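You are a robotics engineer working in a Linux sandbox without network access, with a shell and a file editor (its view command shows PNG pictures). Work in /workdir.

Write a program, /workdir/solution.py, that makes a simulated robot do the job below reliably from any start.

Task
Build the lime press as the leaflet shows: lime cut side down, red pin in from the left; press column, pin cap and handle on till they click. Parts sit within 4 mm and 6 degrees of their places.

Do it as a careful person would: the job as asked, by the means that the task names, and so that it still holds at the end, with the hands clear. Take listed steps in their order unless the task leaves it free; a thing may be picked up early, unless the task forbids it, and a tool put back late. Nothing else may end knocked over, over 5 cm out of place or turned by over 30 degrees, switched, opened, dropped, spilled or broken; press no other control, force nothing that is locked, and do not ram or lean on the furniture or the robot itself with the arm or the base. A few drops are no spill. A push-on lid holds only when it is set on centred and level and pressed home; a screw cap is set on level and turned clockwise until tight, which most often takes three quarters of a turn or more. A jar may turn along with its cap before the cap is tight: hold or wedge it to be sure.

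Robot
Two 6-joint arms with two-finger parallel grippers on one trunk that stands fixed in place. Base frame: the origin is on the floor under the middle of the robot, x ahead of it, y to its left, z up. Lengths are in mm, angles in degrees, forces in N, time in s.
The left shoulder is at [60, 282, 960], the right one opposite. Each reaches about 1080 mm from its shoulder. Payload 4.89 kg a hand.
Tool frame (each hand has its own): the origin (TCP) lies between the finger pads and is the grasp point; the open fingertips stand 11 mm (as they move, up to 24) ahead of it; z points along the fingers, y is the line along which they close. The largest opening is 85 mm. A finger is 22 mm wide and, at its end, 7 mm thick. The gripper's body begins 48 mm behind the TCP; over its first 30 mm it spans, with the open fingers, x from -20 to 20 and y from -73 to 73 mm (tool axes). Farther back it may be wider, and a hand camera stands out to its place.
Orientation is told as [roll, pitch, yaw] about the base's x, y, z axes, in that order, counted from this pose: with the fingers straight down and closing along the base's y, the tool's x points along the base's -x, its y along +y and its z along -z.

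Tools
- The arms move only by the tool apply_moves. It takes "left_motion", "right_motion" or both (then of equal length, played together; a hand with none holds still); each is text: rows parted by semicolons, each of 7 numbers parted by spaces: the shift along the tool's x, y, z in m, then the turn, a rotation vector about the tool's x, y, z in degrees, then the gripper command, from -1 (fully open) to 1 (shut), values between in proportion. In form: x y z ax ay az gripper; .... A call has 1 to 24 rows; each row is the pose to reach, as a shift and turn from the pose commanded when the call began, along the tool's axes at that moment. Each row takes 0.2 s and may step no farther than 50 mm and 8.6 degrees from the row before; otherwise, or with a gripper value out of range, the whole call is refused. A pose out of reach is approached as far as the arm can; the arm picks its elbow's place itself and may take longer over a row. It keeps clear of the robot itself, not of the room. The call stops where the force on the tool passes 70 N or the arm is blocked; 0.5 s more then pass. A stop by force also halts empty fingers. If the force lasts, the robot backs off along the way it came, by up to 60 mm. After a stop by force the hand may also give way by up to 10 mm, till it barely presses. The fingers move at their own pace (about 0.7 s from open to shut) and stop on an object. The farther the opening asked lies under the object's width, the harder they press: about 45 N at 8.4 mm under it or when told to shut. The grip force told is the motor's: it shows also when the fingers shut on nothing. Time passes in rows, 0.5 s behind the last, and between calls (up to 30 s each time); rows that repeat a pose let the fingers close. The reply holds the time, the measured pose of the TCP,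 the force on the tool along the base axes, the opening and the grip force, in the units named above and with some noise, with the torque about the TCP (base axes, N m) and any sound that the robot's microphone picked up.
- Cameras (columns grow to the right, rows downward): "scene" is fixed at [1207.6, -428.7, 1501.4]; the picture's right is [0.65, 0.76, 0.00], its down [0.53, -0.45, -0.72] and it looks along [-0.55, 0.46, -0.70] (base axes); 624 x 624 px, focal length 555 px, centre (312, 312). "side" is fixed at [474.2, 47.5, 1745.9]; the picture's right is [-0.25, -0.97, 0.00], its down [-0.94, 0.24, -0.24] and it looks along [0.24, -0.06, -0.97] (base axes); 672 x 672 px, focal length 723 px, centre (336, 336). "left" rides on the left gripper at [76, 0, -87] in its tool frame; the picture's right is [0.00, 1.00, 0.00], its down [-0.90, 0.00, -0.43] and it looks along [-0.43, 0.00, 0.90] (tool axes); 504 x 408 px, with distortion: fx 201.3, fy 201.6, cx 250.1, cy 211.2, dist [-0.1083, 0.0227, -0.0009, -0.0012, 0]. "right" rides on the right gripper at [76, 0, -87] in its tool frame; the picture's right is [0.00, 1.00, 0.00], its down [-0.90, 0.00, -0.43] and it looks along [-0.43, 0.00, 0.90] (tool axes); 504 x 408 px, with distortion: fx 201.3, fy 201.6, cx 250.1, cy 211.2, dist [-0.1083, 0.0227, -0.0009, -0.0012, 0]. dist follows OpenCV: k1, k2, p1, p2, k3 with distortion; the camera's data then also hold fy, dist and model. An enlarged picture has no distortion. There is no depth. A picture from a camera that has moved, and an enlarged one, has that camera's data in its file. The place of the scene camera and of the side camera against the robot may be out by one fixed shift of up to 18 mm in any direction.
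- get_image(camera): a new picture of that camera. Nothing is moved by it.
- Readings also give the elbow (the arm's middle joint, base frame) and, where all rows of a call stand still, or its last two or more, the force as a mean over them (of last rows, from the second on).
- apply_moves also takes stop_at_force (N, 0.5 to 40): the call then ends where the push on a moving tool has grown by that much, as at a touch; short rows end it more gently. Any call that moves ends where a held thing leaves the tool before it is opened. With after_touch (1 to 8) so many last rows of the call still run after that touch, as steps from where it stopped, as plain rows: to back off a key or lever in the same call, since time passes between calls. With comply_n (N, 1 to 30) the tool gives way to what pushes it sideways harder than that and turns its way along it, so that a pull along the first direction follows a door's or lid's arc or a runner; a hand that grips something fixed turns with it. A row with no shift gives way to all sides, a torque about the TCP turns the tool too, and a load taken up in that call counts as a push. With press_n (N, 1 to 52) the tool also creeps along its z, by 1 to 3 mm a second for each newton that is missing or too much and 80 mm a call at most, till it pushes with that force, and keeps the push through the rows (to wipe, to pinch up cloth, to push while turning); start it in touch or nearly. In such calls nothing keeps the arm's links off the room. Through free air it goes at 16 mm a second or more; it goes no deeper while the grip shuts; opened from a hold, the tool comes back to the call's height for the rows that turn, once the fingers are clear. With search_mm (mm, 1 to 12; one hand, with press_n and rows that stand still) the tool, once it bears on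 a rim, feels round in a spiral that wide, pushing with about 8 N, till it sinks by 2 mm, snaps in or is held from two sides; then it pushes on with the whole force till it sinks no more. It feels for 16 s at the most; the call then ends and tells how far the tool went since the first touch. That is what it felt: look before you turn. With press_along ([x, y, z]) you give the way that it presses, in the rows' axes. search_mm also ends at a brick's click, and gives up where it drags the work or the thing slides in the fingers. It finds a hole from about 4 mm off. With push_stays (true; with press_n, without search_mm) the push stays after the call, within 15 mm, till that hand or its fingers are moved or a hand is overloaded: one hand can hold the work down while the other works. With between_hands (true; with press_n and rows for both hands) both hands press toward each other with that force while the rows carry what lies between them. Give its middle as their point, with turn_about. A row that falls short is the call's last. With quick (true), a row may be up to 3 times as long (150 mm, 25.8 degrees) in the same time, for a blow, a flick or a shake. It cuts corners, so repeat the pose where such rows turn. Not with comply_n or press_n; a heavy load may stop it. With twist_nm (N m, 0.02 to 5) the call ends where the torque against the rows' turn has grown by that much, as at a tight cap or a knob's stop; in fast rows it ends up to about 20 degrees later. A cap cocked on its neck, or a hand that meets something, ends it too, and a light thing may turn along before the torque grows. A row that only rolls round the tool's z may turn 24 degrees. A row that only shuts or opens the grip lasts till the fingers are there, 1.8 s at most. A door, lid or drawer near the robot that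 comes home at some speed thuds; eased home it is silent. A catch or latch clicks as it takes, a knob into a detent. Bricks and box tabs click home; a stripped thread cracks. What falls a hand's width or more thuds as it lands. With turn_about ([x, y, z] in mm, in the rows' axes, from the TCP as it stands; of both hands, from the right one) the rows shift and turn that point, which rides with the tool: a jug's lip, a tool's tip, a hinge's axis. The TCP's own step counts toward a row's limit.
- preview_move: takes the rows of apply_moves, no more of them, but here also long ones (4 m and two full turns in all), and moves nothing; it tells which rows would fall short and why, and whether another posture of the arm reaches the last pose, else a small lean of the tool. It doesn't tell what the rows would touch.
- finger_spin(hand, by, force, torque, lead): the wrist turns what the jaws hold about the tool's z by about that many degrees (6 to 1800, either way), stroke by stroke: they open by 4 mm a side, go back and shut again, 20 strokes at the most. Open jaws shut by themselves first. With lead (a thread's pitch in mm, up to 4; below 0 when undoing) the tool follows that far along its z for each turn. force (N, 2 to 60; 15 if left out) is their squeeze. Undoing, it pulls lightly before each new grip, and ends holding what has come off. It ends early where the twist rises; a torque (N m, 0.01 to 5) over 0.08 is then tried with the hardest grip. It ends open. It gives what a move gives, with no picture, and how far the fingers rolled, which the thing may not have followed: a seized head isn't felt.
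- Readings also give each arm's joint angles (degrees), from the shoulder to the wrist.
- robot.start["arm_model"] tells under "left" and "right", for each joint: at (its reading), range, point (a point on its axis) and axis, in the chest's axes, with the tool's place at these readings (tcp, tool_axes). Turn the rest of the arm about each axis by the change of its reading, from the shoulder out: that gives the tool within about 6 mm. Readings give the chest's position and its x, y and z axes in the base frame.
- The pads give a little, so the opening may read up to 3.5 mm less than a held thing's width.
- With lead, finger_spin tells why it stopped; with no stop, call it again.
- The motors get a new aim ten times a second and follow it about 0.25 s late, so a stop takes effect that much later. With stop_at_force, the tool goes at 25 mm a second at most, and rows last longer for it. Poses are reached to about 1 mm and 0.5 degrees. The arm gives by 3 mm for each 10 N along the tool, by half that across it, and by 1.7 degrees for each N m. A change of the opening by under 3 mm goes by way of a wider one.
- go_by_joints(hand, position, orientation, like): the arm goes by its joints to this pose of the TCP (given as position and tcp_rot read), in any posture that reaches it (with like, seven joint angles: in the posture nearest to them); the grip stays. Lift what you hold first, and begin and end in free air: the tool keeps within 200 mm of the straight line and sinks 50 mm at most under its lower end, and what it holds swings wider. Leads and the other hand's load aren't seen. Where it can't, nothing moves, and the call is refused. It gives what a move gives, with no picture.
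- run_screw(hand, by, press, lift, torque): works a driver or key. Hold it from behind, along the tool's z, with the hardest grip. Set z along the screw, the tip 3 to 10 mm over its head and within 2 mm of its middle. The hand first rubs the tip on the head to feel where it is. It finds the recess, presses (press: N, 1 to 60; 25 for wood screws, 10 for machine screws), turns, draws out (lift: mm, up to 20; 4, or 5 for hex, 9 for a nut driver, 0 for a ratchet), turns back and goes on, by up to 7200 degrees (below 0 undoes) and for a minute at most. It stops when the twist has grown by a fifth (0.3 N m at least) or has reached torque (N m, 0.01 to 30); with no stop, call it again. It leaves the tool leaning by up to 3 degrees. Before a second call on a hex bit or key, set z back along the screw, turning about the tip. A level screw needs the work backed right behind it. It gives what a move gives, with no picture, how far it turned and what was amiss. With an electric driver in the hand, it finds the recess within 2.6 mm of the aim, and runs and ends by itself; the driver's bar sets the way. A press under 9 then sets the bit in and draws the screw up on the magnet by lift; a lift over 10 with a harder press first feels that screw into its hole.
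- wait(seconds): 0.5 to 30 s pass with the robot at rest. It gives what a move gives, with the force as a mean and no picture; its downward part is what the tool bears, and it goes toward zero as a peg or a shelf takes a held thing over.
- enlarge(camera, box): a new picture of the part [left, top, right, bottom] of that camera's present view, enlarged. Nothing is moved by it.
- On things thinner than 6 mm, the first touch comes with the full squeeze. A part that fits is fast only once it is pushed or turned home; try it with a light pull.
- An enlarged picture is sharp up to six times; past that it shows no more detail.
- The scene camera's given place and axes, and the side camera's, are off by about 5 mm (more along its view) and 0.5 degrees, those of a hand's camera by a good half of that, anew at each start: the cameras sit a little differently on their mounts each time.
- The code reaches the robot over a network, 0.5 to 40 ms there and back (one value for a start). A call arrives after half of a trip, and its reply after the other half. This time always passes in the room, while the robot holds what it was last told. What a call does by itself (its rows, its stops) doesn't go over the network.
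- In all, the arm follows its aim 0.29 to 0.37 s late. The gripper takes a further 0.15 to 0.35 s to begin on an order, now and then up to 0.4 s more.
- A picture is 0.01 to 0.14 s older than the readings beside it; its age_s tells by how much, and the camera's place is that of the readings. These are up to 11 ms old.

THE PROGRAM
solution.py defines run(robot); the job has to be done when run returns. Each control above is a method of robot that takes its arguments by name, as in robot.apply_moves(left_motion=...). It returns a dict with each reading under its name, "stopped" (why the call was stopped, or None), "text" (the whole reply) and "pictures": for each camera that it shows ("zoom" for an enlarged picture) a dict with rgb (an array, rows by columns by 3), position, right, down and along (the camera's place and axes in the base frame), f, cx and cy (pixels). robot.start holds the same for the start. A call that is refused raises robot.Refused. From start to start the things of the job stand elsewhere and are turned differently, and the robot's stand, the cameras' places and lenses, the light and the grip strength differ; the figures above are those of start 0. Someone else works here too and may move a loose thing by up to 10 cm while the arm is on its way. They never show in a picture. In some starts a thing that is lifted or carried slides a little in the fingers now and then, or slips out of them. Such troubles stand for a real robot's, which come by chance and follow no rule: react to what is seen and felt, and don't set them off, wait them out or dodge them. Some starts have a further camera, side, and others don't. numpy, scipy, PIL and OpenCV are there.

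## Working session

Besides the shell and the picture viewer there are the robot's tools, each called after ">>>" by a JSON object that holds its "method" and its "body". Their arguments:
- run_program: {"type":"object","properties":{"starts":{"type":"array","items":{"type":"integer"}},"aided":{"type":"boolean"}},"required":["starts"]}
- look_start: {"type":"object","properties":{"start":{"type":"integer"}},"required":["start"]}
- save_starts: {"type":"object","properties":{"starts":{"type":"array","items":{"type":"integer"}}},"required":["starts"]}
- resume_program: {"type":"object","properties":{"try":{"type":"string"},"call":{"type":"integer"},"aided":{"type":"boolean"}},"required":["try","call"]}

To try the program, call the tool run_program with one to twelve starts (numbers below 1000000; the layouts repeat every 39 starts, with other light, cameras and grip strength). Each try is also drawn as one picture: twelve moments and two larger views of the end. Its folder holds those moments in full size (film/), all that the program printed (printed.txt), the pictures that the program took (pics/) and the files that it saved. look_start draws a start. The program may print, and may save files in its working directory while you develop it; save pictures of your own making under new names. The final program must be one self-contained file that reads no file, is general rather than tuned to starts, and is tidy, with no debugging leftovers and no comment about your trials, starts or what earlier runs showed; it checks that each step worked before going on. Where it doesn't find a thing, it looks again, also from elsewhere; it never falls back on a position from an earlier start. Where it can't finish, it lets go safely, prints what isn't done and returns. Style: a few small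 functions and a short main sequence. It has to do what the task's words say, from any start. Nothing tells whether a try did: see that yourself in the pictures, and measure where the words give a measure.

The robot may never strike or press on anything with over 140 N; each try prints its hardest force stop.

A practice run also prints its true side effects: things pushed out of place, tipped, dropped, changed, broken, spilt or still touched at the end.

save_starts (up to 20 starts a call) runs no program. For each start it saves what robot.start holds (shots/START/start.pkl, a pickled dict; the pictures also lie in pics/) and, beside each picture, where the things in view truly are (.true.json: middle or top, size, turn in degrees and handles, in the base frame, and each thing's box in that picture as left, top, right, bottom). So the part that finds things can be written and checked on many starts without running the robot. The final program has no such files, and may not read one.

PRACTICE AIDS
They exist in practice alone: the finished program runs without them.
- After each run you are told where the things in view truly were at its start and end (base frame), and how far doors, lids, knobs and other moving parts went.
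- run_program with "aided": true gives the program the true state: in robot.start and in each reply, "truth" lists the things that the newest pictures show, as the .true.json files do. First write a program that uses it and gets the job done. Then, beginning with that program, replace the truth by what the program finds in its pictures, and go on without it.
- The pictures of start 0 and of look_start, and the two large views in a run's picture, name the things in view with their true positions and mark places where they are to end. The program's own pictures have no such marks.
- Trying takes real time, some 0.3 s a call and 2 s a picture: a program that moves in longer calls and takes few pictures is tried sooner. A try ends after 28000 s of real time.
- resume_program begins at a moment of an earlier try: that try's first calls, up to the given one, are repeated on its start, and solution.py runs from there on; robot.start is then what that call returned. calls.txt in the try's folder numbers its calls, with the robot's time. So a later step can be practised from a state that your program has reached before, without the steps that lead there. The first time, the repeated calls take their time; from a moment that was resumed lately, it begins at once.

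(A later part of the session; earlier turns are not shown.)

```bash
cd /workdir && cat src/e_arm.py src/f_find.py
```

```text
# ---------------------------------------------------------------- arms and hands

SIDES = {"left": 1, "right": -1}
DOWN = turn(Y, 180)
CAMERA = frame(np.c_[Y, (-0.9026, 0, -0.4304), (-0.4304, 0, 0.9026)], (76, 0, -87))
LONGEST_STRETCH = 806


def shoulder(side):
    return np.array([60, 420 * SIDES[side], 960])


def wrist_axes(side, position, z):
    """The wrist's middle, the way that the arm's first joints point, and the axis that the wrist bends round."""
    middle = position - 242 * z
    x, y, _ = middle - shoulder(side)
    swing = np.arctan2(y, x) + SIDES[side] * np.arcsin(134.3 / max(np.hypot(x, y), 135))
    across = np.array([-np.sin(swing), np.cos(swing), 0])
    return middle, across, unit(np.cross(z, across))


def wrist_joints(side, pose):
    """The middles of the wrist's housings, from the hand to the forearm."""
    middle, across, axis = wrist_axes(side, pose[:3, 3], pose[:3, 2])
    return np.array([middle, middle - 100 * axis, middle - 100 * axis + 127 * SIDES[side] * across])


def posture(side, pose):
    """How far the arm is stretched (mm), and how far its wrist is bent and rolled (degrees)."""
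    x, z = pose[:3, 0], pose[:3, 2]
    middle, across, axis = wrist_axes(side, pose[:3, 3], z)
    stretch = norm(np.cross(middle - 100 * axis - shoulder(side), across))
    return stretch, 90 - angle(z, across), np.degrees(np.arctan2(np.cross(axis, x) @ z, -axis @ x))


def between(side, a, b, step=48):
    """Poses from a to b, a row's length apart; the wrist rolls the way that its stops allow."""
    rolls = posture(side, a)[2], posture(side, b)[2]

    def at(share):
        position, z = a[:3, 3] + share * (b - a)[:3, 3], unit(a[:3, 2] + share * (b - a)[:3, 2])
        x = -apply(turn(z, -np.interp(share, (0, 1), rolls)), wrist_axes(side, position, z)[2])
        return frame(np.c_[x, np.cross(z, x), z], position)

    change = difference(a, b)
    count = int(max(norm(change[:3]) / step, norm(change[3:]) / 8.4)) + 1
    while True:
        poses = [at(share) for share in np.linspace(0, 1, count + 1)]
        widest = max(norm(difference(p, q)[3:]) for p, q in zip(poses, poses[1:]))
        if widest < 8.45:
            return poses[1:]
        count = int(count * widest / 8.4) + 1


def fingertip(gap):
    """How far the fingertips stand ahead of the TCP."""
    return np.sqrt(57.15 ** 2 - (gap / 2 - 4.9) ** 2) - 32.5


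def hand_boxes(gap):
    """The gripper as boxes (low and high corner) in the tool frame; the first two are the fingertips."""
    g, tip = gap / 2, fingertip(gap)
    finger = [((-11, g, tip - 20), (11, g + 7.5, tip)), ((-11, g, tip - 38), (11, g + 16, tip - 20)),
              ((-19, g + 6, -55), (19, g + 30, tip - 38))]
    pairs = [np.sort(np.multiply(b, (1, s, 1)), 0) for b in finger for s in (1, -1)]
    return np.array(pairs + [((-20, -max(g + 30, 63), -85), (20, max(g + 30, 63), -48)),
                             ((-42, -45, -290), (42, 45, -78)), ((-64, -30, -120), (-30, 30, -78)),
                             ((30, -25, -125), (100, 25, -72))])


@functools.cache
def hand_shape(gap):
    return Shape(*[box(*corners.T) for corners in hand_boxes(gap)], spacing=8)


def upright(yaw, lean=0):
    """The tool with its fingers down, leaning them away from its camera."""
    return turn(Z, yaw) @ turn(Y, -lean) @ DOWN


class Grasp(NamedTuple):
    pose: np.ndarray  # of the tool, in the part's axes
    width: float
    spare: float = 13  # how much wider the fingers open for it

    @property
    def opening(self):
        return self.width + self.spare


class Link:
    """The robot's last readings, the poses that its hands were last sent to, and whether a catch took or let go."""

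    def __init__(self, robot):
        self.robot, self.readings = robot, dict(robot.start)
        self.clicked = self.popped = False
        self.aims = {side: self.pose(side) for side in SIDES}

    def pose(self, side):
        axes = Rotation.from_euler("xyz", self.readings[side + "_tcp_rot"], degrees=True).as_matrix()
        return frame(axes, self.readings[side + "_position"]) @ DOWN

    def call(self, control, **arguments):
        reply = getattr(self.robot, control)(**arguments)
        self.readings.update(reply)
        for sound in re.findall("snap|pop", " ".join(re.findall("heard:.*", reply["text"]))):
            self.clicked, self.popped = sound == "snap", self.popped or sound == "pop"
        if reply["stopped"]:
            self.aims = {side: self.pose(side) for side in SIDES}
        return reply


class Hand:
    def __init__(self, link, side):
        self.link, self.side = link, side
        self.load = self.hold = self.width = None  # what it carries: its name, pose in the tool frame and width
        self.imprint = None  # how the load looked when it was taken
        self.asked_gap, self.wall = 85, -560

    @property
    def pose(self):
        return self.link.pose(self.side)

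    @property
    def aim(self):
        return self.link.aims[self.side]

    @property
    def gap(self):
        return float(self.link.readings[self.side + "_finger_gap"])

    @property
    def force(self):
        return self.link.readings[self.side + "_ft_force"]

    @property
    def grasp(self):
        return Grasp(inv(self.hold), self.width)

    def grips(self, name, width):
        return max(width - 4.5, SOFT_GAPS.get(name, 0) + 1.2) < self.gap < width + 3

    def reaches(self, pose, spare):
        stretch, bend, roll = posture(self.side, pose)
        return (280 < stretch < LONGEST_STRETCH - spare and -72 < SIDES[self.side] * bend < 52
                and abs(roll) < 170 - spare and wrist_joints(self.side, pose)[2, 1] > self.wall + 110 + spare)

    def within_reach(self, pose, spare=8):
        """The pose, drawn toward an easy one as far as the arm needs."""
        easy = shift(450, 200 * SIDES[self.side], pose[2, 3]) @ DOWN
        inward = (apply(easy, (0, 0, -242)) - apply(pose, (0, 0, -242))) * (1, 1, 0)
        drawn = (shift(share * inward) @ pose for share in np.arange(0, 1, 0.02))
        eased = next((option for option in drawn if self.reaches(option, spare)), None)
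        if eased is None:
            eased = next((option for option in between(self.side, pose, easy) if self.reaches(option, spare)), easy)
        return eased

    def rows(self, poses):
        steps = [difference(self.aim, pose) / (1000, 1000, 1000, 1, 1, 1) for pose in poses]
        grip = np.clip(1 - self.asked_gap / 42.5, -1, 1)
        return ";".join(" ".join(f"{v:.5f}" for v in (*step, grip)) for step in steps)

    def play(self, poses, **options):
        """Send the poses as rows; tells why the hand did not get to the last one, if it did not."""
        while poses:
            batch, poses = poses[:24], poses[24:]
            rows = {self.side + "_motion": self.rows(batch)}
            self.link.aims[self.side] = batch[-1]
            stopped = self.link.call("apply_moves", **rows, **options)["stopped"]
            row = re.search(r"row (\d+).*left the tool", stopped or "")
            if self.load and (row or not self.grips(self.load, self.width)):
                raise Trouble(f"the {self.load} has slipped from the {self.side} hand")
            if row:
                rest = batch[min(int(row[1]), len(batch)) - 1:]
                poses = between(self.side, self.aim, rest[0]) + rest[1:] + poses
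            elif stopped:
                return stopped
        if "press_n" not in options and distance(self.pose, self.aim) > 12:
            LOG("   ! off by", (self.pose - self.aim)[:3, 3], posture(self.side, self.aim))
            self.link.aims[self.side] = self.pose
            return "out of reach"

    def move(self, *goals, step=48):
        """Go through the poses in free air."""
        legs = [between(self.side, a, b, step) for a, b in zip((self.aim, *goals), goals)]
        if stopped := self.play([pose for leg in legs for pose in leg] + [goals[-1]]):
            raise Trouble(f"the {self.side} hand did not arrive ({stopped})")

    def settle(self, goal, way):
        """Go to the pose, and as exactly as the arm can onto its line along that way."""
        self.move(goal, step=4)
        for _ in range(4):
            miss = (goal - self.pose)[:3, 3]
            if norm(np.cross(miss, way)) > 0.6:
                self.move(shift(0.6 * miss) @ self.aim)

    def feel(self, goal, force, step=4):
        """Go slowly toward the pose, till something pushes back with that force."""
        self.play(between(self.side, self.aim, goal, step), stop_at_force=force)

    def press(self, way, force, depth=0, aside=(0, 0, 0), **options):
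        """Push along the way with that force for as long as it takes to go so deep, yielding to a push across it."""
        along, rows = (self.aim[:3, :3].T @ way).round(5).tolist(), int(np.clip(5 + depth / 3, 5, 24))
        goal = shift(aside + 0.1 * np.cross(np.cross(way, self.force), way)) @ self.aim
        self.play([goal] * rows, press_n=force, press_along=along, **options)
        self.link.aims[self.side] = shift(way * ((self.pose - self.aim)[:3, 3] @ way)) @ self.aim

    def set_gap(self, gap):
        self.asked_gap = gap
        self.play([self.aim] * 2)

    def picture(self, points):
        """An enlarged picture of what lies round the points."""
        local = apply(inv(self.pose @ CAMERA), points)
        flat = local[:, :2] / np.maximum(local[:, 2:], 0.55 * norm(local, axis=1, keepdims=True))
        r2 = (flat ** 2).sum(1, keepdims=True)
        pixels = flat * (1 - 0.108 * r2 + 0.023 * r2 ** 2) * 201 + (250, 211)
        half = np.array([252, 204]) * np.clip(((np.ptp(pixels, axis=0) + 16) / (504, 408)).max(), 1 / 6, 1)
        middle = np.clip((pixels.min(0) + pixels.max(0)) / 2, half, (504, 408) - half)
        return self.enlarge(np.round([middle - half, middle + half]).astype(int).ravel().tolist())

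    def enlarge(self, part):
        return self.link.call("enlarge", camera=self.side, box=part)["pictures"]["zoom"]


# ---------------------------------------------------------------- finding things

class Looks(NamedTuple):
    colour: str
    heart: tuple  # a point in the midst of that colour
    extent: tuple  # how far the colour goes from there, along the thing's x and y
    headings: range  # in which it may stand, as far as they look different


ANY, HALF, ROUND = range(0, 360, 10), range(-90, 90, 10), range(1)
LOOKS = {
    "base": Looks("green", (0, 0, 14), (85, 55), ANY),
    "leaflet": Looks("paper", (-72, 0, 0), (26, 212), range(-36, 37, 3)),
    "left tray": Looks("beige", (0, 0, 5), (130, 100), range(0, 360, 6)),
    "right tray": Looks("beige", (0, 0, 5), (130, 100), range(-90, 90, 6)),
    "bracket": Looks("green", (-44, 0, 9), (65, 32), ANY),
    "lever": Looks("green", (-47, 0, -3), (58, 22), ANY),
    "lime": Looks("green", (0, 0, 12), (22, 22), ROUND),
    "funnel": Looks("yellow", (0, 0, 20), (30, 30), ROUND),
    "pin": Looks("red", (0, 7, 0), (11, 8), ANY),
    "handle": Looks("brown", (-35, 0, 0), (36, 12), HALF),
    "beaker": Looks("grey", (0, 0, 30), (25, 25), ROUND),
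    "strainer": Looks("grey", (0, 0, 10), (26, 26), ROUND),
    "column": Looks("grey", (0, 0, 138), (15, 15), HALF),
    "cap": Looks("black", (0, -8, 0), (11, 9), HALF),
}
GRAIN = 4
FINGER_TRIANGLES = 96


def resting(name):
    """The poses in which the thing may rest, with its heart over the origin."""
    looks, points = LOOKS[name], SHAPES[name].points
    poses = [turn(Z, a) for a in looks.headings]
    if name == "funnel":
        poses += [turn(Z, a) @ turn(Y, 30) for a in range(0, 360, 30)]
    return [shift(*-apply(pose, looks.heart)[:2], -apply(pose, points)[:, 2].min()) @ pose for pose in poses]


def silhouette(view, points):
    hull = cv2.convexHull(view.project(points).clip(-9999, 9999).astype(np.int32))
    return cv2.fillConvexPoly(np.zeros(view.rgb.shape[:2], np.uint8), hull, 1)


def colour_map(views, colour, grid, ground, claimed, doubt=0):
    """For each point of the grid, the share of the views that show the colour there.

    Only what shows in front of the ground counts; on the fingers or the claimed things it counts by the doubt.
    """
    total, count = 0, 0.3
    for view in views:
        taken = np.max([silhouette(view, p) for p in [*claimed, *view.screens[:FINGER_TRIANGLES]]], 0)
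        free = silhouette(view, ground) > cv2.dilate(taken, np.ones((7, 7)))
        pixels = view.project(grid)
        weight = sample(free.astype(np.float32), pixels) * view.covers(pixels)
        total += sample(view.coloured(colour), pixels) * np.maximum(weight, doubt * view.covers(pixels))
        count += np.maximum(0.7 * weight + 0.3 * view.covers(pixels), np.sign(doubt) * view.covers(pixels))
    return total / count


def colour_marks(name):
    """Points on the thing that show its colour."""
    cloud, looks = SHAPES[name].cloud, LOOKS[name]
    return cloud[(abs(cloud - looks.heart) < (*looks.extent, 25)).all(1)]


def lookalikes(name, known):
    """The points of each known thing that shows this thing's colour."""
    return [apply(pose, SHAPES[other].points) for other, pose in known.items()
            if other == "leaflet" or LOOKS[other].colour == LOOKS[name].colour]


def stencil(marks):
    """Weights that add up a map under the marks and take off some of what lies round them."""
    cells = np.round(marks[:, :2] / GRAIN).astype(int)
    half = abs(cells).max() + 7
    under = np.zeros((2 * half + 1,) * 2, np.float32)
    under[tuple((cells + half).T)] = 1
    under = cv2.morphologyEx(under, cv2.MORPH_CLOSE, np.ones((5, 5)))
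    around = cv2.dilate(under, np.ones((9, 9))) - cv2.dilate(under, np.ones((3, 3)))
    return under / under.sum() - 0.7 * around / around.sum()


def candidates(name, views, area, floor, known):
    """The likeliest places of the thing by its colour, each as a score and a few poses, the best one first."""
    looks, poses, claimed = LOOKS[name], resting(name), lookalikes(name, known)
    marks, size = colour_marks(name), norm(looks.extent)
    axes = [np.arange(low - size - 16, high + size + 16, GRAIN) for low, high in area]
    spots = np.stack(np.meshgrid(*axes, [floor], indexing="ij"), -1)[:, :, 0]
    ground = np.vstack([spots[3::4, ::4], spots[3::4, ::4] + (100, 0, 0)]).reshape(-1, 3)
    shown = colour_map(views, looks.colour, spots + Z * apply(poses[0], looks.heart)[2], ground, claimed)
    scores = np.array([cv2.filter2D(shown.astype(np.float32), -1, stencil(apply(pose, marks))) for pose in poses])
    within = ((spots[..., :2] > np.min(area, 1)) & (spots[..., :2] < np.max(area, 1))).all(2)
    spots, scores = spots[within], scores[:, within]
    enough = max(0.07, scores.max() * (0.8 if size > 60 else 0.3))
    for _ in range(5):
        near = norm(spots - spots[scores.max(0).argmax()], axis=1) < max(25, size)
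        best = scores[:, near].max(1)
        if best.max() > enough:
            likely = np.argsort(-best)[:(best > 0.75 * best.max()).sum()]
            yield best.max(), [shift(spots[near][scores[i, near].argmax()]) @ poses[i] for i in likely]
        scores[:, near] = 0


def find(name, views, area, floors, known):
    """Where in the area (ranges of x and y), at about one of these heights, the views show the thing, or None."""
    shape, found = SHAPES[name], []
    places = sorted((c for floor in floors for c in candidates(name, views, area, floor, known)), key=lambda c: -c[0])
    if name == "leaflet":  # its print is all edges, so its colour has to do
        return next((guesses[0] for colour, guesses in places if colour > 0.3), None)
    spread = leeway(name, (8, 8, 1), np.array([10, 10, 0]) if name == "funnel" else 8 * Z)
    for colour, guesses in places[:5]:
        heart = apply(guesses[0], LOOKS[name].heart)
        near = sorted((v for v in views if v.covers(v.project(heart), 10)), key=lambda v: norm(v.pose[:3, 3] - heart))
        if near and colour > 1.5 * max((score for score, _ in found), default=0) ** 2:
            pose = search(shape, guesses, near[:5], lattice(X, Y, 12, 3), 3, spread)
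            found.append((agreement(shape, pose, near[:5], 2) * colour ** 0.5, pose))
    score, pose = max(found, key=lambda pair: pair[0], default=(0, None))
    LOG("find", name, [(round(float(f[0]), 2), round(float(c[0]), 2)) for f, c in zip(found, places)])
    return pose if score > 0.14 else None


def attitudes(name):
    """The ways in which a fallen part may lie, some 15 degrees apart, with its middle at the origin."""
    axis = ROUND_ABOUT.get(name, Z if name == "column" else X)
    level = frame(Rotation.align_vectors([X], [axis])[0].as_matrix()) @ shift(-SHAPES[name].middle)
    pitches, rolls = range(-45, 46, 15), range(0, 360, 30)
    if name in ROUND_ABOUT or name == "column":
        pitches, rolls = range(-90, 91, 15), (0,) if name in ROUND_ABOUT else (0, 90)
    return [turn(Z, yaw) @ turn(Y, pitch) @ turn(X, roll) @ level for pitch in pitches for roll in rolls
            for yaw in np.linspace(0, 360, int(24 * np.cos(np.radians(pitch))) + 1, endpoint=False)]


def end_for_end(name, pose):
    middle = SHAPES[name].middle
    return pose @ shift(middle) @ turn(np.roll(ROUND_ABOUT.get(name, Z), 1), 180) @ shift(-middle)


def right_way_round(name, pose, views):
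    """The pose, turned end for end or onto another flank if the views speak for that."""
    if name not in TELLTALES:
        return pose
    turned, (telltales, least) = [end_for_end(name, pose)], TELLTALES[name]
    if name not in ROUND_ABOUT:
        turned += [option @ turn(Z, 90) for option in (pose, *turned)]
    options = [pose] + [fit(SHAPES[name], option, views, leeway(name, 1, 1)) for option in turned]
    return max(options, key=lambda option: (edge_support(telltales, option, views, 0.7) - least).sum())


class ColourVolume:
    """How much the views show a thing's colour at each point over the table, within reach of a spot on it."""

    def __init__(self, name, views, spot, reach, known):
        size, marks = SHAPES[name].size, colour_marks(name)
        self.grain, self.marks, rim = 3 if size < 55 else 4, marks[::len(marks) // 60 + 1], size / 2 + 10
        axes = [np.arange(-reach - rim, reach + rim, self.grain)] * 2 + [np.arange(-rim, 150 + rim, self.grain)]
        grid = np.stack(np.meshgrid(*axes, indexing="ij"), -1)
        points = spot + grid.reshape(len(grid), -1, 3)
        ground = points[::4, ::7].reshape(-1, 3)
        shown = colour_map(views, LOOKS[name].colour, points, ground, lookalikes(name, known), doubt=0.45)
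        shown = np.where(grid[..., 2] < -self.grain, -2, shown.reshape(grid.shape[:3]))
        within = (norm(grid[..., :2], axis=3) < reach) & (abs(grid[..., 2] - 77) < 73)
        likely = np.argsort(-(gaussian_filter(shown.clip(0), 0.15 * size / self.grain) * within).ravel())[:6000]
        self.origin, self.shown, self.middles = points[0, 0], shown.ravel(), points.reshape(-1, 3)[likely]
        self.strides = np.array([shown[0].size, shown[0, 0].size, 1])

    def scores(self, pose, shifts=np.zeros((1, 3))):
        """For each shift of the pose, how much of the thing shows its colour there."""
        marks = apply(pose, self.marks) - self.origin
        cells = [np.round(points / self.grain).astype(int) @ self.strides for points in (marks, shifts)]
        return self.shown.take(np.add.outer(*cells), mode="clip").mean(0).clip(0)


def find_fallen(name, views, spot, reach, known, guesses):
    """The pose, however it lies, that the views show the part in: within reach of the spot, or near a guess."""
    shape, colours = SHAPES[name], ColourVolume(name, views, spot, reach, known)
    shifts, likely = colours.middles - colours.middles[0], []
    poses = [shift(colours.middles[0]) @ attitude for attitude in attitudes(name)]
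    for pose in sorted(poses, key=lambda pose: -colours.scores(pose, shifts).max())[:200]:
        colour = colours.scores(pose, shifts)
        best = np.argsort(-colour)[:300]
        first, near = shift(shifts[best[0]]) @ pose, shifts[best] - shifts[best[0]]
        scores = edge_scores(shape, first, views[::2], near, colours.grain) * colour[best] ** 0.5
        likely.append((scores.max(), shift(shifts[best[scores.argmax()]]) @ pose))

    def merit(pose):
        over_table = apply(pose, shape.points)[:, 2].min() > spot[2] - 4
        return over_table * agreement(shape, pose, views, 1.5) ** 2 * (0.1 + colours.scores(pose)[0])

    def best_fits(poses, views, keep):
        fits = [fit(shape, pose, views, leeway(name, 6, 15), (6, 5, 4, 3, 3, 2, 2, 1.5, 1, 1)) for pose in poses]
        return sorted(fits, key=merit, reverse=True)[:keep]

    poses = best_fits(guesses + [pose for _, pose in sorted(likely, key=lambda pair: -pair[0])[:12]], views[1::2], 4)
    if name in ROUND_ABOUT:
        along = np.outer(np.arange(-18, 19, 2), poses[0][:3, :3] @ ROUND_ABOUT[name])
        poses.append(search(shape, [end_for_end(name, poses[0])], views, along, 2, leeway(name, 4, 8)))
    return right_way_round(name, best_fits(poses, views, 1)[0], views)
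```

```bash
cd /workdir && cat src/g_cell.py src/h_plan.py
```

```text
# ---------------------------------------------------------------- the robot among the things

ROOM = 12  # mm kept free round a travelling hand
PARKING = {side: shift(360, 285 * sign, 1100) @ DOWN for side, sign in SIDES.items()}


def box_distances(points, boxes):
    """How near the points come to each of the boxes, up to 30 mm."""
    points = points[((points > boxes.min((0, 1)) - 30) & (points < boxes.max((0, 1)) + 30)).all(1), None]
    outside = np.maximum(np.maximum(boxes[:, 0] - points, points - boxes[:, 1]), 0)
    return norm(outside, axis=2).min(0, initial=30)


def clouds(things):
    return [apply(pose, SHAPES[name].cloud) for name, pose in things.items()]


class Cell:
    """The robot and what is known of the things round it."""

    def __init__(self, robot):
        self.link = Link(robot)
        self.hands = {side: Hand(self.link, side) for side in SIDES}
        self.mounts = {side: np.zeros(6) for side in SIDES}
        self.woods = {side: WOOD for side in SIDES}
        self.places = {}  # the poses of the things at rest
        self.sources = {}  # where the parts lay when they were taken
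        self.last_seen = {}  # where the things were that have to be looked for
        self.failed = []  # the tool's poses in which it did not get hold of a part
        self.built = ["base"]
        self.table = 0
        self.surveys = 0

    @property
    def missing(self):
        return [name for name in JOINTS if name not in self.built]

    def other(self, hand):
        return next(h for h in self.hands.values() if h is not hand)

    def things(self):
        return {**self.places, **{h.load: h.pose @ h.hold for h in self.hands.values() if h.load}}

    def lose(self, name):
        self.last_seen[name] = self.places.pop(name)

    def between_trays(self):
        return np.mean([self.places[side + " tray"][:3, 3] for side in SIDES], 0)

    def view(self, hand, picture, name=None):
        """The picture as a view of the named thing, which the hands and the other things may hide."""
        view = View(hand.side, picture, self.mounts, self.woods)
        bodies = [(hand_shape(round(self.other(hand).gap)), self.other(hand).pose)]
        bodies += [(SHAPES[n], pose) for n, pose in self.things().items() if name and n != name]
        screens = [apply(pose, shape.triangles) for shape, pose in bodies
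                   if view.covers(view.project(apply(pose, shape.cloud))).any()]
        fingers = apply(hand.pose, hand_shape(round(hand.gap)).triangles[:FINGER_TRIANGLES])
        view.screens = np.concatenate([fingers, *screens])
        return view

    def look(self, hand, name):
        return self.view(hand, hand.picture(apply(self.things()[name], SHAPES[name].points)), name)

    def obstacles(self, hand):
        """Points on the other hand and on all things but this hand's load."""
        other = self.other(hand)
        things = {name: pose for name, pose in self.things().items() if name != hand.load}
        return np.vstack([apply(other.pose, hand_shape(round(other.gap)).cloud), *clouds(things)])

    def clearances(self, hand, pose, boxes, obstacles):
        """How near each of the boxes (in the tool frame), and last the wrist, comes to the obstacles or the table."""
        local = apply(inv(pose), obstacles)
        lowest = pose[2, 3] + (boxes * pose[2, :3]).min(1).sum(1) - self.table
        wrist = min(norm(obstacles[::5] - joint, axis=1).min() for joint in wrist_joints(hand.side, pose)) - 65
        return np.r_[np.minimum(box_distances(local, boxes), lowest), wrist]

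    def blocked(self, hand, poses):
        """For each pose, whether the hand or its load would come too near to anything there."""
        boxes = np.concatenate([hand_boxes(hand.gap), hand_boxes(hand.gap if hand.load else hand.asked_gap)])
        if hand.load:
            load = apply(hand.hold, SHAPES[hand.load].points)
            load = np.vstack([load, load - SAGS.get(hand.load, 0) * hand.pose[2, :3]])
            boxes = np.concatenate([boxes, [(load.min(0), load.max(0))]])
        obstacles = self.obstacles(hand)
        return np.array([self.clearances(hand, pose, boxes, obstacles).min() < ROOM for pose in poses])

    def vantage(self, hand, pose):
        """The pose, raised till the hand is free and drawn in till the arm reaches it."""
        for rise in range(0, 300, 8):
            if not self.blocked(hand, [hand.within_reach(raised(pose, rise))]):
                return hand.within_reach(raised(pose, rise))
        raise Trouble(f"no room for the {hand.side} hand")

    def travel(self, hand, goal):
        """Go to the goal, rising over what stands in the way; a load is carried slowly and no higher than needed."""
        line = [hand.aim, *between(hand.side, hand.aim, goal, 24 if hand.load else 46)]
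        heights = np.array([pose[2, 3] for pose in line])
        if hand.load:
            heights[1:-1] = heights.min()
        for _ in range(40):
            heights = np.minimum(np.maximum.accumulate(heights), np.maximum.accumulate(heights[::-1])[::-1])
            path = [hand.within_reach(raised(pose, height - pose[2, 3]), 4) for pose, height in zip(line, heights)]
            blocked = self.blocked(hand, path)
            if not blocked.any():
                tops = [raised(pose, top - pose[2, 3]) for pose, top in zip(path, maximum_filter1d(heights, 3))]
                return hand.move(*[hand.within_reach(pose, 4) for pose in tops[:1] + tops + tops[-1:]], goal)
            heights += 10 * blocked
        raise Trouble(f"no way for the {hand.side} hand")

    def park(self, hand):
        if distance(hand.pose, PARKING[hand.side]) > 20:
            self.travel(hand, PARKING[hand.side])

    def two_views(self, hand, name, pose):
        """Views of the thing from both sides of that pose of the hand."""
        sides = sorted((pose @ shift(0, y, 0) for y in (50, -50)), key=lambda p: distance(p, hand.pose))
        views = []
        for side in sides:
            self.travel(hand, self.vantage(hand, side))
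            views.append(self.look(hand, name))
        return views


# ---------------------------------------------------------------- choosing grasps

class Plan(NamedTuple):
    hand: Hand
    grasp: Grasp
    part: np.ndarray  # the twin of the part's pose that the grasp is meant for
    stopover: np.ndarray = None  # the tool's pose in which it sets the part down, unless it takes it to its seat


class Slide(NamedTuple):
    cost: float
    hand: Hand = None
    grasp: Grasp = None
    path: list = ()  # of the base
    degrees: float = 0


def grasps(grip):
    """The grip at each of its yaws and leans; leaning, the fingers' lower corners keep their height."""
    for yaw, lean in itertools.product(grip.yaws, grip.leans):
        corner = 11 * np.sin(np.radians(lean))
        tip = shift(grip.tip) @ turn(Z, yaw) @ shift(corner, 0, abs(corner))
        yield Grasp(tip @ upright(0, lean) @ shift(0, 0, -fingertip(grip.width)), grip.width)


def awkwardness(cell, hand, pose, gap, rise, obstacles):
    """How bad a pose is to take or leave a part in, coming from that much higher; over 100 where it won't do."""
    slant, spare = np.degrees(np.arccos(np.clip(-pose[2, 2], -1, 1))), 1 if hand.load else 6
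    if slant > 73 or not (hand.reaches(pose, spare + 3) and hand.reaches(raised(pose, rise), spare)):
        return np.inf
    room = cell.clearances(hand, pose, hand_boxes(gap), obstacles)
    tips, fingers, rest = room[:2].min(), room[2:6].min(), room[6:].min()
    stretch, _, roll = posture(hand.side, pose)
    crowding = np.maximum(0, [4 - tips, 6 - fingers, (20 - rest) / 3]) ** 2 / 4
    apart = norm(wrist_joints(hand.side, pose)[:, :2] - PARKING[cell.other(hand).side][:2, 3], axis=1).min()
    strain = (max(0, stretch - 740) / 28) ** 2 + (max(0, 220 - apart) / 10) ** 2 + (roll / 120) ** 2
    strain += (slant / 20) ** 2 + max(0, -SIDES[hand.side] * pose[1, 3] - 80) / 40
    failures = sum(distance(pose, failed) < 25 and angle(pose[:3, 0], failed[:3, 0]) < 40 for failed in cell.failed)
    return strain + crowding.sum() + 12 * failures + 100 * (room.min() <= 0 or rest < 3)


def seat(cell, name):
    joint = JOINTS[name]
    return cell.places[joint.parent] @ shift(joint.place)


def is_seated(cell, name):
    miss = min((difference(seat(cell, name) @ twin, cell.places[name]) for twin in twins(name)), key=norm)
    return norm(miss[:3]) < 3.5 and norm(miss[3:] * leeway(name, 1, 1)[3:]) < 5.5


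def way_in(cell, name):
    joint = JOINTS[name]
    return cell.places[joint.parent][:3, :3] @ joint.way


def best_twin(cell, hand, name, pose, grasp, rise, obstacles=None):
    """Of the part's poses that equal this one, the least awkward for that grasp: its awkwardness and the pose."""
    obstacles = np.vstack(clouds({**cell.places, name: pose})) if obstacles is None else obstacles
    options = [pose @ twin for twin in twins(name)]
    costs = [awkwardness(cell, hand, option @ grasp.pose, grasp.opening, rise, obstacles) for option in options]
    return min(costs), options[np.argmin(costs)]


def fouls_press(cell, tool, width):
    """Whether the fingers, shut to that width in that pose of the tool, would touch what has been built."""
    built = np.vstack(clouds({name: cell.places[name] for name in cell.built}))
    return box_distances(apply(inv(tool), built), hand_boxes(width)[:4]).min() <= 0


def best_seat(cell, hand, name, grasp):
    joint = JOINTS[name]
    return best_twin(cell, hand, name, seat(cell, name), grasp, 15 - joint.way[2] * joint.stroke)


def hands_for(cell, name):
    return [cell.hands[side] for side in {"pin": ["left"], "cap": ["right"]}.get(name, SIDES)]


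def plan_pick(cell, name):
    """The plan by which one hand takes the part straight to its seat, or None."""
    least, plan = 60, None
    for hand, grasp in itertools.product(hands_for(cell, name), grasps(GRIPS[name])):
        cost, pose = best_twin(cell, hand, name, cell.places[name], grasp, 45)
        if cost < least and not fouls_press(cell, pose @ grasp.pose, grasp.width):
            if (cost := cost + best_seat(cell, hand, name, grasp)[0]) < least:
                least, plan = cost, Plan(hand, grasp, pose)
    LOG("plan", name, plan and (plan.hand.side, round(float(least), 1), round(angle((plan.part @ plan.grasp.pose)[:3, 2], -Z))))
    return plan


def pinches(name):
    """Grasps from all round the part, each with a cost for how little of the pads would touch it."""
    flips, corners = ((0,), (0,)) if name in ROUND_ABOUT else ((0, 180), (0, -7, 7))
    for across, width, middles in PINCHES[name]:
        for middle, flip, corner, lean in itertools.product(middles, flips, corners, range(0, 360, 10)):
            line = frame(Rotation.align_vectors([across], [Y])[0].as_matrix(), middle) @ turn(Z, flip) @ turn(Y, lean)
            back = shift(corner, 0, 6 - abs(corner) / 3 - fingertip(width))
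            x, y, z = apply(inv(line @ back), SHAPES[name].cloud).T
            proud = abs(y[(abs(x) < 11) & (abs(y) < width / 2 + 10) & (z < fingertip(width))]) - width / 2
            if (proud > -1.5).sum() > 5 and proud.max() < 1.5:
                for cant in (0,) if width > 7 else (0, -12, 12):  # a rim can be pinched a little askew
                    weakness = 60 / (proud > -1.5).sum() + 10 * (width < 7) + abs(cant) + abs(corner)
                    yield weakness, Grasp(line @ turn(X, cant) @ back, width)


def tilt(name, ups):
    """How far the part is from lying as it has to go in, with these of its directions up."""
    axis = ROUND_ABOUT.get(name, Z)
    return abs(np.degrees(np.arccos((ups @ axis).clip(-1, 1))) - angle(axis, Z))


@functools.cache
def toppling(name):
    """Directions all round the part, and the tilt at which it comes to rest when it is let go with each of them up."""
    z, points = np.linspace(-1, 1, 4000), SHAPES[name].points[::3] - SHAPES[name].cloud.mean(0)
    around = np.arange(len(z)) * np.pi * (3 - 5 ** 0.5)
    ups = KDTree(np.c_[np.sqrt(1 - z * z) * np.cos(around), np.sqrt(1 - z * z) * np.sin(around), z])
    heights, near = -(ups.data @ points.T).min(1), ups.query(ups.data, 30)[1]
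    lower = near[np.arange(len(z)), heights[near].argmin(1)]
    for _ in range(6):
        lower = lower[lower]
    return ups, tilt(name, ups.data[lower])


LEANING = np.array([upright(0, lean) @ turn(X, cant) for lean in range(-70, 71, 5) for cant in (0, -40, 40)])


def landings(name, grasp, lying):
    """Poses of the tool that set the part down on the origin, each with a cost for how askew it will lie."""
    parts, ups, (directions, rests) = LEANING @ inv(grasp.pose), LEANING[:, 2, :3], toppling(name)
    feet = (SHAPES[name].points[::4] @ parts[:, 2, :3].T).min(0) + parts[:, 2, 3]
    falls = np.maximum(0, feet + 4 - (hand_boxes(grasp.opening) * ups[:, None, None]).min(2).sum(2).min(1))
    ends = rests[directions.query(parts[:, 2, :3], 12)[1]]
    futile = ((ends > 35) * (40 + 150 * (abs(ends - tilt(name, lying[2, :3])) < 20))).mean(1)
    costs = 1.3 * tilt(name, parts[:, 2, :3]) + futile + falls / 12
    costs += 8 * np.arccos(-ups[:, 2]) ** 2 + 12 * abs(ups[:, 1])
    costs[falls > (25 if name == "lime" else 3)] = np.inf  # to tip onto its cut side, the lime has to fall a little
    return [(costs[i], shift(*-apply(parts[i], SHAPES[name].middle)[:2], falls[i] - feet[i]) @ LEANING[i])
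            for i in np.argsort(costs)[:5]]


def standing_round(cell, name, avoid=()):
    """The ground plan of the other things, as far as they rise from the table, and of the points to avoid."""
    points = np.vstack(clouds({other: pose for other, pose in cell.places.items() if other != name}))
    return KDTree(np.vstack([points[points[:, 2] > cell.table + 8], *avoid])[:, :2])


def free_spots(cell, name, standing):
    """The best spots on the table or in a tray to set the part down on, each with a cost."""
    spots, floors = [], KDTree(np.vstack(clouds({n: p for n, p in cell.places.items() if "tray" in n}))[:, :2])
    for x, y in itertools.product(range(-120, 106, 15), range(-400, 401, 20)):
        spot = cell.between_trays() + (x, y, 0)
        room = standing.query(spot[:2])[0]
        stretch = min(posture(hand.side, shift(spot) @ DOWN)[0] for hand in hands_for(cell, name))
        cost = (max(0, 80 - room) + max(0, -60 - x)) / 8 + abs(spot[1]) / 100 + max(0, stretch - 740) / 4
        spots += [(cost, spot + 5 * Z * (floors.query(spot[:2])[0] < 8))] * int(room > 25)
    chosen = []
    for cost, spot in sorted(spots, key=lambda pair: pair[0]):
        if all(norm(spot - other) > 35 for _, other in chosen):
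            chosen.append((cost, spot))
    return chosen[:16]


def plan_relay(cell, name, avoid=()):
    """The plan that sets the part down on a spot free of things and of those points, nearly as it has to go in."""
    options, least, plan = [], np.inf, None
    everything = np.vstack(clouds(cell.places))
    for spare in (13, 6):
        for (weakness, grasp), hand in itertools.product(pinches(name), cell.hands.values()):
            cost, pose = best_twin(cell, hand, name, cell.places[name], grasp._replace(spare=spare), 45, everything)
            if cost < 40 and not fouls_press(cell, pose @ grasp.pose, grasp.width):
                options += [(cost + weakness + askew, Plan(hand, grasp._replace(spare=spare), pose, landing))
                            for askew, landing in landings(name, grasp, pose)]
        if options:
            break
    obstacles = np.vstack(clouds({other: pose for other, pose in cell.places.items() if other != name}))
    standing = standing_round(cell, name, avoid)
    spots, outline, front = free_spots(cell, name, standing), SHAPES[name].cloud[::8], ROUND_ABOUT.get(name, X)
    for cost, (hand, grasp, pose, landing) in sorted(options, key=lambda pair: pair[0])[:300]:
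        for tool in (turn(Z, yaw) @ landing for yaw in range(0, 360, 15)):
            part = tool @ inv(grasp.pose)
            turned = angle(part[:3, :3] @ front, seat(cell, name)[:3, :3] @ front) / 10 * (1 - front[2])
            for extra, spot in itertools.takewhile(lambda pair: cost + turned + pair[0] < least, spots):
                if standing.query((apply(part, outline) + spot)[:, :2], distance_upper_bound=8)[0].min() > 8:
                    strain = awkwardness(cell, hand, shift(spot) @ tool, grasp.opening, 40, obstacles)
                    if strain < min(40, least - cost - turned - extra):
                        least, plan = cost + turned + extra + strain, Plan(hand, grasp, pose, shift(spot) @ tool)
    if not plan:
        cell.lose(name)
        raise Trouble(f"no hand can take the {name} as it lies")
    LOG("relay", name, plan.hand.side, round(least), "w", plan.grasp.width, "lean", round(angle((plan.part @ plan.grasp.pose)[:3, 2], -Z)), round(angle(plan.stopover[:3, 2], -Z)), "to", (plan.stopover @ inv(plan.grasp.pose))[:3, 3], "up", (plan.stopover @ inv(plan.grasp.pose))[2, :3])
    return plan


def plan_push(cell, name, place):
    """The hand and its pose from which to push on a part that is in."""
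    options = [(*best_twin(cell, hand, name, place, grasp, 15), hand, grasp)
               for hand, grasp in itertools.product(hands_for(cell, name), grasps(PUSHES[name]))]
    cost, pose, hand, grasp = min(options, key=lambda option: option[0])
    if cost > 100:
        raise Trouble(f"no hand can push on the {name}")
    return hand, pose @ grasp.pose


def workable(base, farthest=945):
    """Whether the base faces the robot and stands near enough for the hands to get at all its joints."""
    return abs(heading(base[:3, 0])) < 30 and base[0, 3] < farthest


def base_path(base, middle, degrees):
    """Poses of the base as it is drawn to that middle and then turned."""
    draw = np.r_[middle - base[:2, 3], 0]
    drawn = [shift(share * draw) @ base for share in np.linspace(0, 1, int(norm(draw) / 8) + 2)]
    return drawn + [drawn[-1] @ turn(Z, a) for a in np.linspace(0, degrees, int(abs(degrees) / 4) + 1)[1:]]


def slide_poses(path, grasp, degrees):
    """The tool's poses that take the base along the path; the fingers have some play before they bite."""
    bite = shift(31, 0, 0) @ turn(Z, 11 * np.sign(degrees)) @ shift(-31, 0, 0)
    bitten = [pose @ bite if degrees else shift(-10, 0, 0) @ pose for pose in path]
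    return [pose @ grasp.pose for pose in (path[0], *bitten, path[-1])]


def slide_costs(things, base, ways):
    """How bad each way of sliding the base to each place between the trays is for the things round it."""
    trays = {name: pose for name, pose in things.items() if "tray" in name}
    parts = np.vstack(clouds({name: pose for name, pose in things.items() if name not in trays}))
    rims, (tray_x, tray_y, _) = np.vstack(clouds(trays))[:, :2], np.mean([p[:3, 3] for p in trays.values()], 0)
    outline = np.array([[(-a, -b, 0), (a, b, 20)] for a, b in ((71, 55), (81, 51), (85, 41))])
    for x, (holds, degrees) in itertools.product(np.arange(base[0, 3] + 60, tray_x - 90, -10), ways):
        width, y = max((min(norm(rims - (x, tray_y + dy), axis=1).min(), 100) - abs(dy) / 20, tray_y + dy)
                       for dy in range(-24, 25, 2))
        path = base_path(base, (x, y), degrees)
        room = min(box_distances(apply(inv(pose), parts), outline).min() for pose in path[1::2])
        cost = abs(x - base[0, 3]) / 150 + max(0, x - 800) / 20 + max(0, 12 - room)
        cost += max(0, 96 - width) / 2 * bool(degrees) + 25 * (not workable(path[-1]))
        yield cost, holds, path, degrees


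def plan_slide(cell):
    """The slide that comes nearest to bringing the base within easy reach, its front to the robot."""
    base, best = cell.places["base"], Slide(50)
    things = {name: pose for name, pose in cell.places.items() if name != "base"}
    askew, obstacles = heading(base[:3, 0]), np.vstack(clouds(things))
    ways = [(list(grasps(grip)), sense * (-sense * askew % 360)) for sense, grip in WRENCHES.items()]
    hollow = shift(JOINTS["beaker"].place[0], 0, 0) @ turn(Z, -askew)
    ways.append(([grasp._replace(pose=hollow @ grasp.pose) for grasp in grasps(HOOK)], 0))
    for cost, holds, path, degrees in sorted(slide_costs(things, base, ways), key=lambda option: option[0]):
        for hand, grasp in itertools.product(cell.hands.values(), holds):
            poses = slide_poses(path[::4] + path[-1:], grasp, degrees)
            if cost < best.cost and abs(np.diff([posture(hand.side, pose)[2] for pose in poses])).max() < 90:
                strain = max(awkwardness(cell, hand, pose, grasp.width, 30, obstacles) for pose in poses)
                if cost + strain / 2 < best.cost:
                    best = Slide(cost + strain / 2, hand, grasp, path, degrees)
    LOG("slide", round(best.cost, 1), best.hand and (best.hand.side, best.grasp.width, (best.path[-1] - base)[:2, 3], round(best.degrees)))
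    return best


def lane(cell):
    """Points all over the ground that the base needs to be drawn near and turned."""
    start, end = cell.places["base"][:3, 3], cell.between_trays() - 80 * X
    return np.vstack([middle + lattice(X, Y, 92, 8) for middle in np.linspace(start, end, 6)])
```

```bash
cd /workdir && cat src/i_look.py
```

```text
# ---------------------------------------------------------------- looking

SURE = 0.3  # the agreement from which a fit is believed


def survey(cell):
    """Wide views of the table; each survey looks from other places than the one before."""
    ahead, outward = [(0, 190), (40, 290), (-40, 130)][cell.surveys % 3]
    cell.surveys += 1
    views = []
    for x, lean in ((520, 0), (650, 8), (780, 20)):
        for hand in cell.hands.values():
            eye = np.array([x + ahead, outward * SIDES[hand.side], 1150])
            cell.travel(hand, cell.vantage(hand, shift(eye - (upright(0, lean) @ CAMERA)[:3, 3]) @ upright(0, lean)))
        for hand, part in itertools.product(cell.hands.values(), ([0, 15, 309, 265], [195, 15, 504, 265])):
            views.append(cell.view(hand, hand.enlarge(part)))
    for hand in cell.hands.values():
        cell.park(hand)
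    return views


def search_area(cell, name):
    """The ranges of x and y in which to look for the thing, and the heights on which it may stand."""
    if "base" not in cell.places:
        return ((400, 1100), (-300, 300)), [cell.table] if cell.table else range(680, 821, 20)
    x, y, z = cell.places["base"][:3, 3]
    if name == "leaflet":
        return ((x + 80, x + 400), (y - 150, y + 150)), [z]
    if "tray" in name:
        return ((x - 200, x + 200), sorted(y + SIDES[name.split()[0]] * np.array([100, 350]))), [z]
    x, y, _ = cell.between_trays()
    return ((x - 165, x + 280), (y - 520, y + 520)), [z + (5 if name in IN_TRAYS else 2.5)]


def search_for(cell, name, views=()):
    """Find the thing on the table, in these views or else in new ones; tells the views that showed it."""
    cell.places.pop(name, None)
    for fresh in (not views, True, True):
        views = survey(cell) if fresh else views
        pose = find(name, views, *search_area(cell, name), cell.places)
        if pose is not None:
            cell.places[name] = pose
            TRUTH(cell, name)
            return views
    raise Trouble(f"the {name} is nowhere to be seen")


def views_round(cell, spot, points, name):
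    """Views of the points from all round that spot, by both hands."""
    views = []
    for hand in cell.hands.values():
        side = SIDES[hand.side]
        cell.park(cell.other(hand))
        aim = np.array([min(spot[0] - 30, 740), side * max(side * spot[1] + 50, -100), cell.table])
        for yaw, lean in ((0, 25), (-90, 20), (0, -15), (90, 20), (130, 0)):
            camera = upright(side * yaw, lean) @ CAMERA @ turn(X, 12)
            pose = shift(aim - 290 * camera[:3, 2] - camera[:3, 3]) @ upright(side * yaw, lean)
            cell.travel(hand, cell.vantage(hand, raised(pose, max(0, cell.table + 205 - pose[2, 3]))))
            views.append(cell.view(hand, hand.picture(points), name))
    return views


def calibrate(cell):
    """Look at the base from all round, to learn how the cameras sit on the hands and how high the table is."""
    base = cell.places["base"]
    views = views_round(cell, base[:3, 3], apply(base, SHAPES["base"].points), "base")
    reaches = (14, 12, 10, 8, 6, 4, 3, 2, 1.5, 1, 1, 0.7, 0.7, 0.7)
    base, = fit_together([SHAPES["base"]], [base], [(10, 10, 15, 0, 0, 5)], [views], reaches, SIDES)
    LOG("calibrated", cell.mounts, [round(agreement(SHAPES["base"], base, [v]), 2) for v in views])
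    if min(agreement(SHAPES["base"], base, [v for v in views if v.camera == side]) for side in SIDES) < 0.4:
        raise Trouble("the cameras' views of the base do not agree")
    cell.places["base"], cell.table = base, base[2, 3]
    TRUTH(cell, "base")


def learn_wood(cell, views):
    """See what colour each camera gives the wood, where the table is bare beyond the trays."""
    for side, sign in SIDES.items():
        ground = cell.places["base"][:3, 3] + (50, 400 * sign, 0) + lattice(X, Y, 80, 10)[None]
        tints = [sample(v.tints(), v.project(ground))[v.covers(v.project(ground))] for v in views if v.camera == side]
        cell.woods[side] = tuple(np.median(np.vstack(tints), 0)[:2])
    LOG("wood", np.array(list(cell.woods.values())).ravel().round(2).tolist())


def find_wall(cell, views):
    """The y at which the table ends on the right, against the wall."""
    x, y, z = cell.places["right tray"][:3, 3]
    grid = np.stack(np.meshgrid(x + np.arange(-120, 121, 4), y - np.arange(200, 600, 4), [z]), -1)[:, :, 0]
    wood = colour_map(views, "wood", grid, grid.reshape(-1, 3), []).mean(1)
    return grid[np.flatnonzero(wood > 0.4 * wood.max())[-1], 0, 1]


def find_everything(cell):
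    views = search_for(cell, "base")
    cell.table = cell.places["base"][2, 3]
    learn_wood(cell, views)
    views = search_for(cell, "leaflet", views)
    calibrate(cell)
    for name in list(LOOKS)[1:]:
        views = search_for(cell, name, views)
    cell.hands["right"].wall = find_wall(cell, views)
    LOG("wall", cell.hands["right"].wall)


def in_joint(cell, name, views):
    """The best fit of the part, a little askew, on its way into its seat."""
    tilts = [seat(cell, name) @ nudge((0, 0, 0, a, b, 0)) for a in range(-18, 19, 6) for b in range(-18, 19, 6)]
    shifts = np.outer(np.arange(0, JOINTS[name].stroke + 6, 3), -way_in(cell, name))
    return search(SHAPES[name], tilts, views, shifts, 3, leeway(name, 4, 8))


def study(cell, name, pose):
    """Look from all round for the part, however it lies: widely round that pose, and closely if doubt remains."""
    shape = SHAPES[name]
    for reach in (150, 20 + shape.size / 4):
        middle = apply(pose, shape.middle)
        views = views_round(cell, middle, middle + (reach + shape.size / 3) * np.array([X, -X, Y, -Y, Z / 2]), name)
        spot = np.r_[middle[:2], cell.table]
        guesses = [pose, find(name, views, [(v - reach, v + reach) for v in spot[:2]], [cell.table + 2.5], cell.places)]
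        guesses += [in_joint(cell, name, views)] if JOINTS[name].parent in cell.built else []
        pose = find_fallen(name, views, spot, reach, cell.places, [guess for guess in guesses if guess is not None])
        support = agreement(shape, pose, views)
        LOG("studied", name, apply(pose, shape.middle), "up", pose[2, :3], round(support, 2))
        if support < SURE / 2 or support > 1.5 * SURE and name not in (*TELLTALES, "lime"):
            break
    if support > SURE:
        cell.places[name] = pose
        TRUTH(cell, name)
    return support > SURE


def find_again(cell, name):
    """Find a part that has fallen or been moved: round where it was, or else wherever its colour shows."""
    if study(cell, name, cell.last_seen[name]):
        return
    area, (floor,) = search_area(cell, name)
    for _ in range(2):
        for _, poses in itertools.islice(candidates(name, survey(cell), area, floor, cell.places), 2):
            if study(cell, name, poses[0]):
                return
        for other in JOINTS.keys() & cell.places.keys() - set(cell.built):
            if LOOKS[other].colour == LOOKS[name].colour:  # the one may have been taken for the other
                cell.lose(other)
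    raise Lost(f"the {name} is nowhere to be seen")


def hover(cell, name, pose, least=45):
    """That pose of the tool, raised till the fingertips are well over the part."""
    top = apply(cell.places[name], SHAPES[name].points)[:, 2].max()
    return raised(pose, max(least, top + 40 - pose[2, 3]))


def accept(cell, name, pose, views):
    """Take the pose as the thing's place if each view bears it out; else the thing counts as lost."""
    support = [agreement(SHAPES[name], pose, [view]) for view in views]
    LOG("  seen", name, difference(cell.places[name], pose), np.round(support, 2))
    if np.mean(support) > SURE and min(support) > SURE / 2:
        cell.places[name] = pose
        TRUTH(cell, name)
        return True
    cell.lose(name)
    return False


def locate(cell, hand, name, pose):
    """Look closely at a loose thing from round that pose of the hand; tells whether it is there."""
    views, known = cell.two_views(hand, name, pose), cell.places[name]
    spot = (*apply(known, LOOKS[name].heart)[:2], apply(known, SHAPES[name].points)[:, 2].min())
    rests = [] if name in cell.last_seen else resting(name)
    guesses = [known] + [shift(spot) @ turn(Z, heading(known[:3, 0])) @ rest for rest in rests]
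    found = search(SHAPES[name], guesses, views, lattice(X, Y, 10, 2), 2, leeway(name, 4, 4))
    return accept(cell, name, found, views)


def confirm(cell, hand, name):
    """A last look before the fingers go down: the thing has to be where it was seen."""
    shape, known, views = SHAPES[name], cell.places[name], [cell.look(hand, name)]
    found = search(shape, [known], views, lattice(X, Y, 16, 2), 2, leeway(name, (2, 2, 0.3), 0.3))
    LOG("  confirm", name, difference(known, found), round(agreement(shape, found, views), 2))
    if distance(found, known) > 3 or agreement(shape, found, views) < 0.6 * SURE:
        cell.lose(name)
        raise Trouble(f"the {name} is no longer where it was")


def relocate_press(cell, before):
    """Find the base anew; what is built on it has gone along."""
    cell.places = before
    old = before["base"]
    parts = {name: inv(old) @ cell.places.pop(name) for name in cell.built}
    try:
        search_for(cell, "base")
    finally:
        cell.places.update({name: cell.places.get("base", old) @ place for name, place in parts.items()})


def refresh(cell, hand, name, pose):
    """Look at a part of the press from round that pose of the hand, to have its place as this hand sees it."""
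    views, before = cell.two_views(hand, name, pose), dict(cell.places)
    spread = leeway(name, 1.5, np.array([0.2, 3 if name == "lever" else 0.2, 1]))
    if not accept(cell, name, fit(SHAPES[name], before[name], views, spread), views):
        relocate_press(cell, before)
        raise Trouble(f"the {name} was not where it had been")


def pinch_point(hand):
    """The tool's axes, set in the middle of where the pads touch the load."""
    points = apply(hand.hold, SHAPES[hand.load].cloud)
    points = points[(abs(points[:, 0]) < 13) & (points[:, 2] < fingertip(hand.gap) + 2)]
    if not len(points):
        raise Trouble(f"the {hand.load} has slid out from between the pads")
    return hand.pose @ shift(points[abs(points[:, 1]) > abs(points[:, 1]).max() - 1.5].mean(0) * (1, 0, 1))


def gauge(cell, hand):
    """See how the load sits in the hand that has just taken it."""
    shape, tool, views = SHAPES[hand.load], hand.pose, [cell.look(hand, hand.load)]
    shifts = lattice(tool[:3, 0], tool[:3, 1], 1.5, 0.5)
    held = search(shape, [tool @ hand.hold], views, shifts, 1, leeway(hand.load, 0.7, 0.5))
    LOG("  gauged", hand.load, difference(tool, held @ inv(hand.hold)), round(agreement(shape, held, views), 2))
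    hand.hold, hand.imprint = inv(tool) @ held, Imprint(shape, held, views[0])


def regauge(cell, hand):
    """See whether the load has slid or swung in the hand since."""
    name, shape, pads = hand.load, hand.imprint, pinch_point(hand)
    views, held = [cell.look(hand, name)], hand.pose @ hand.hold
    kept = fit(shape, held, views, leeway(name, 0.5, 0.5), (1.5, 1, 0.7, 0.7))
    swing = name != "lime"  # whose outline does not show a tilt
    swung = [pads @ turn(Y, a) @ inv(pads) @ held for a in range(-24 * swing, 24 * swing + 1, 3)]
    slid = search(shape, swung, views, np.outer(np.arange(-40, 11), Z), 1.5, leeway(name, 1, 2 * swing))
    support = [agreement(shape, pose, views) for pose in (kept, slid)]
    LOG("  held", name, *[difference(pads, pose @ inv(held) @ pads) for pose in (kept, slid)], np.round(support, 2))
    if max(support) < 0.8 * SURE:
        raise Trouble(f"the {name} is not seen in the hand")
    hand.hold = inv(hand.pose) @ (slid if support[1] > support[0] + 0.06 else kept)
```

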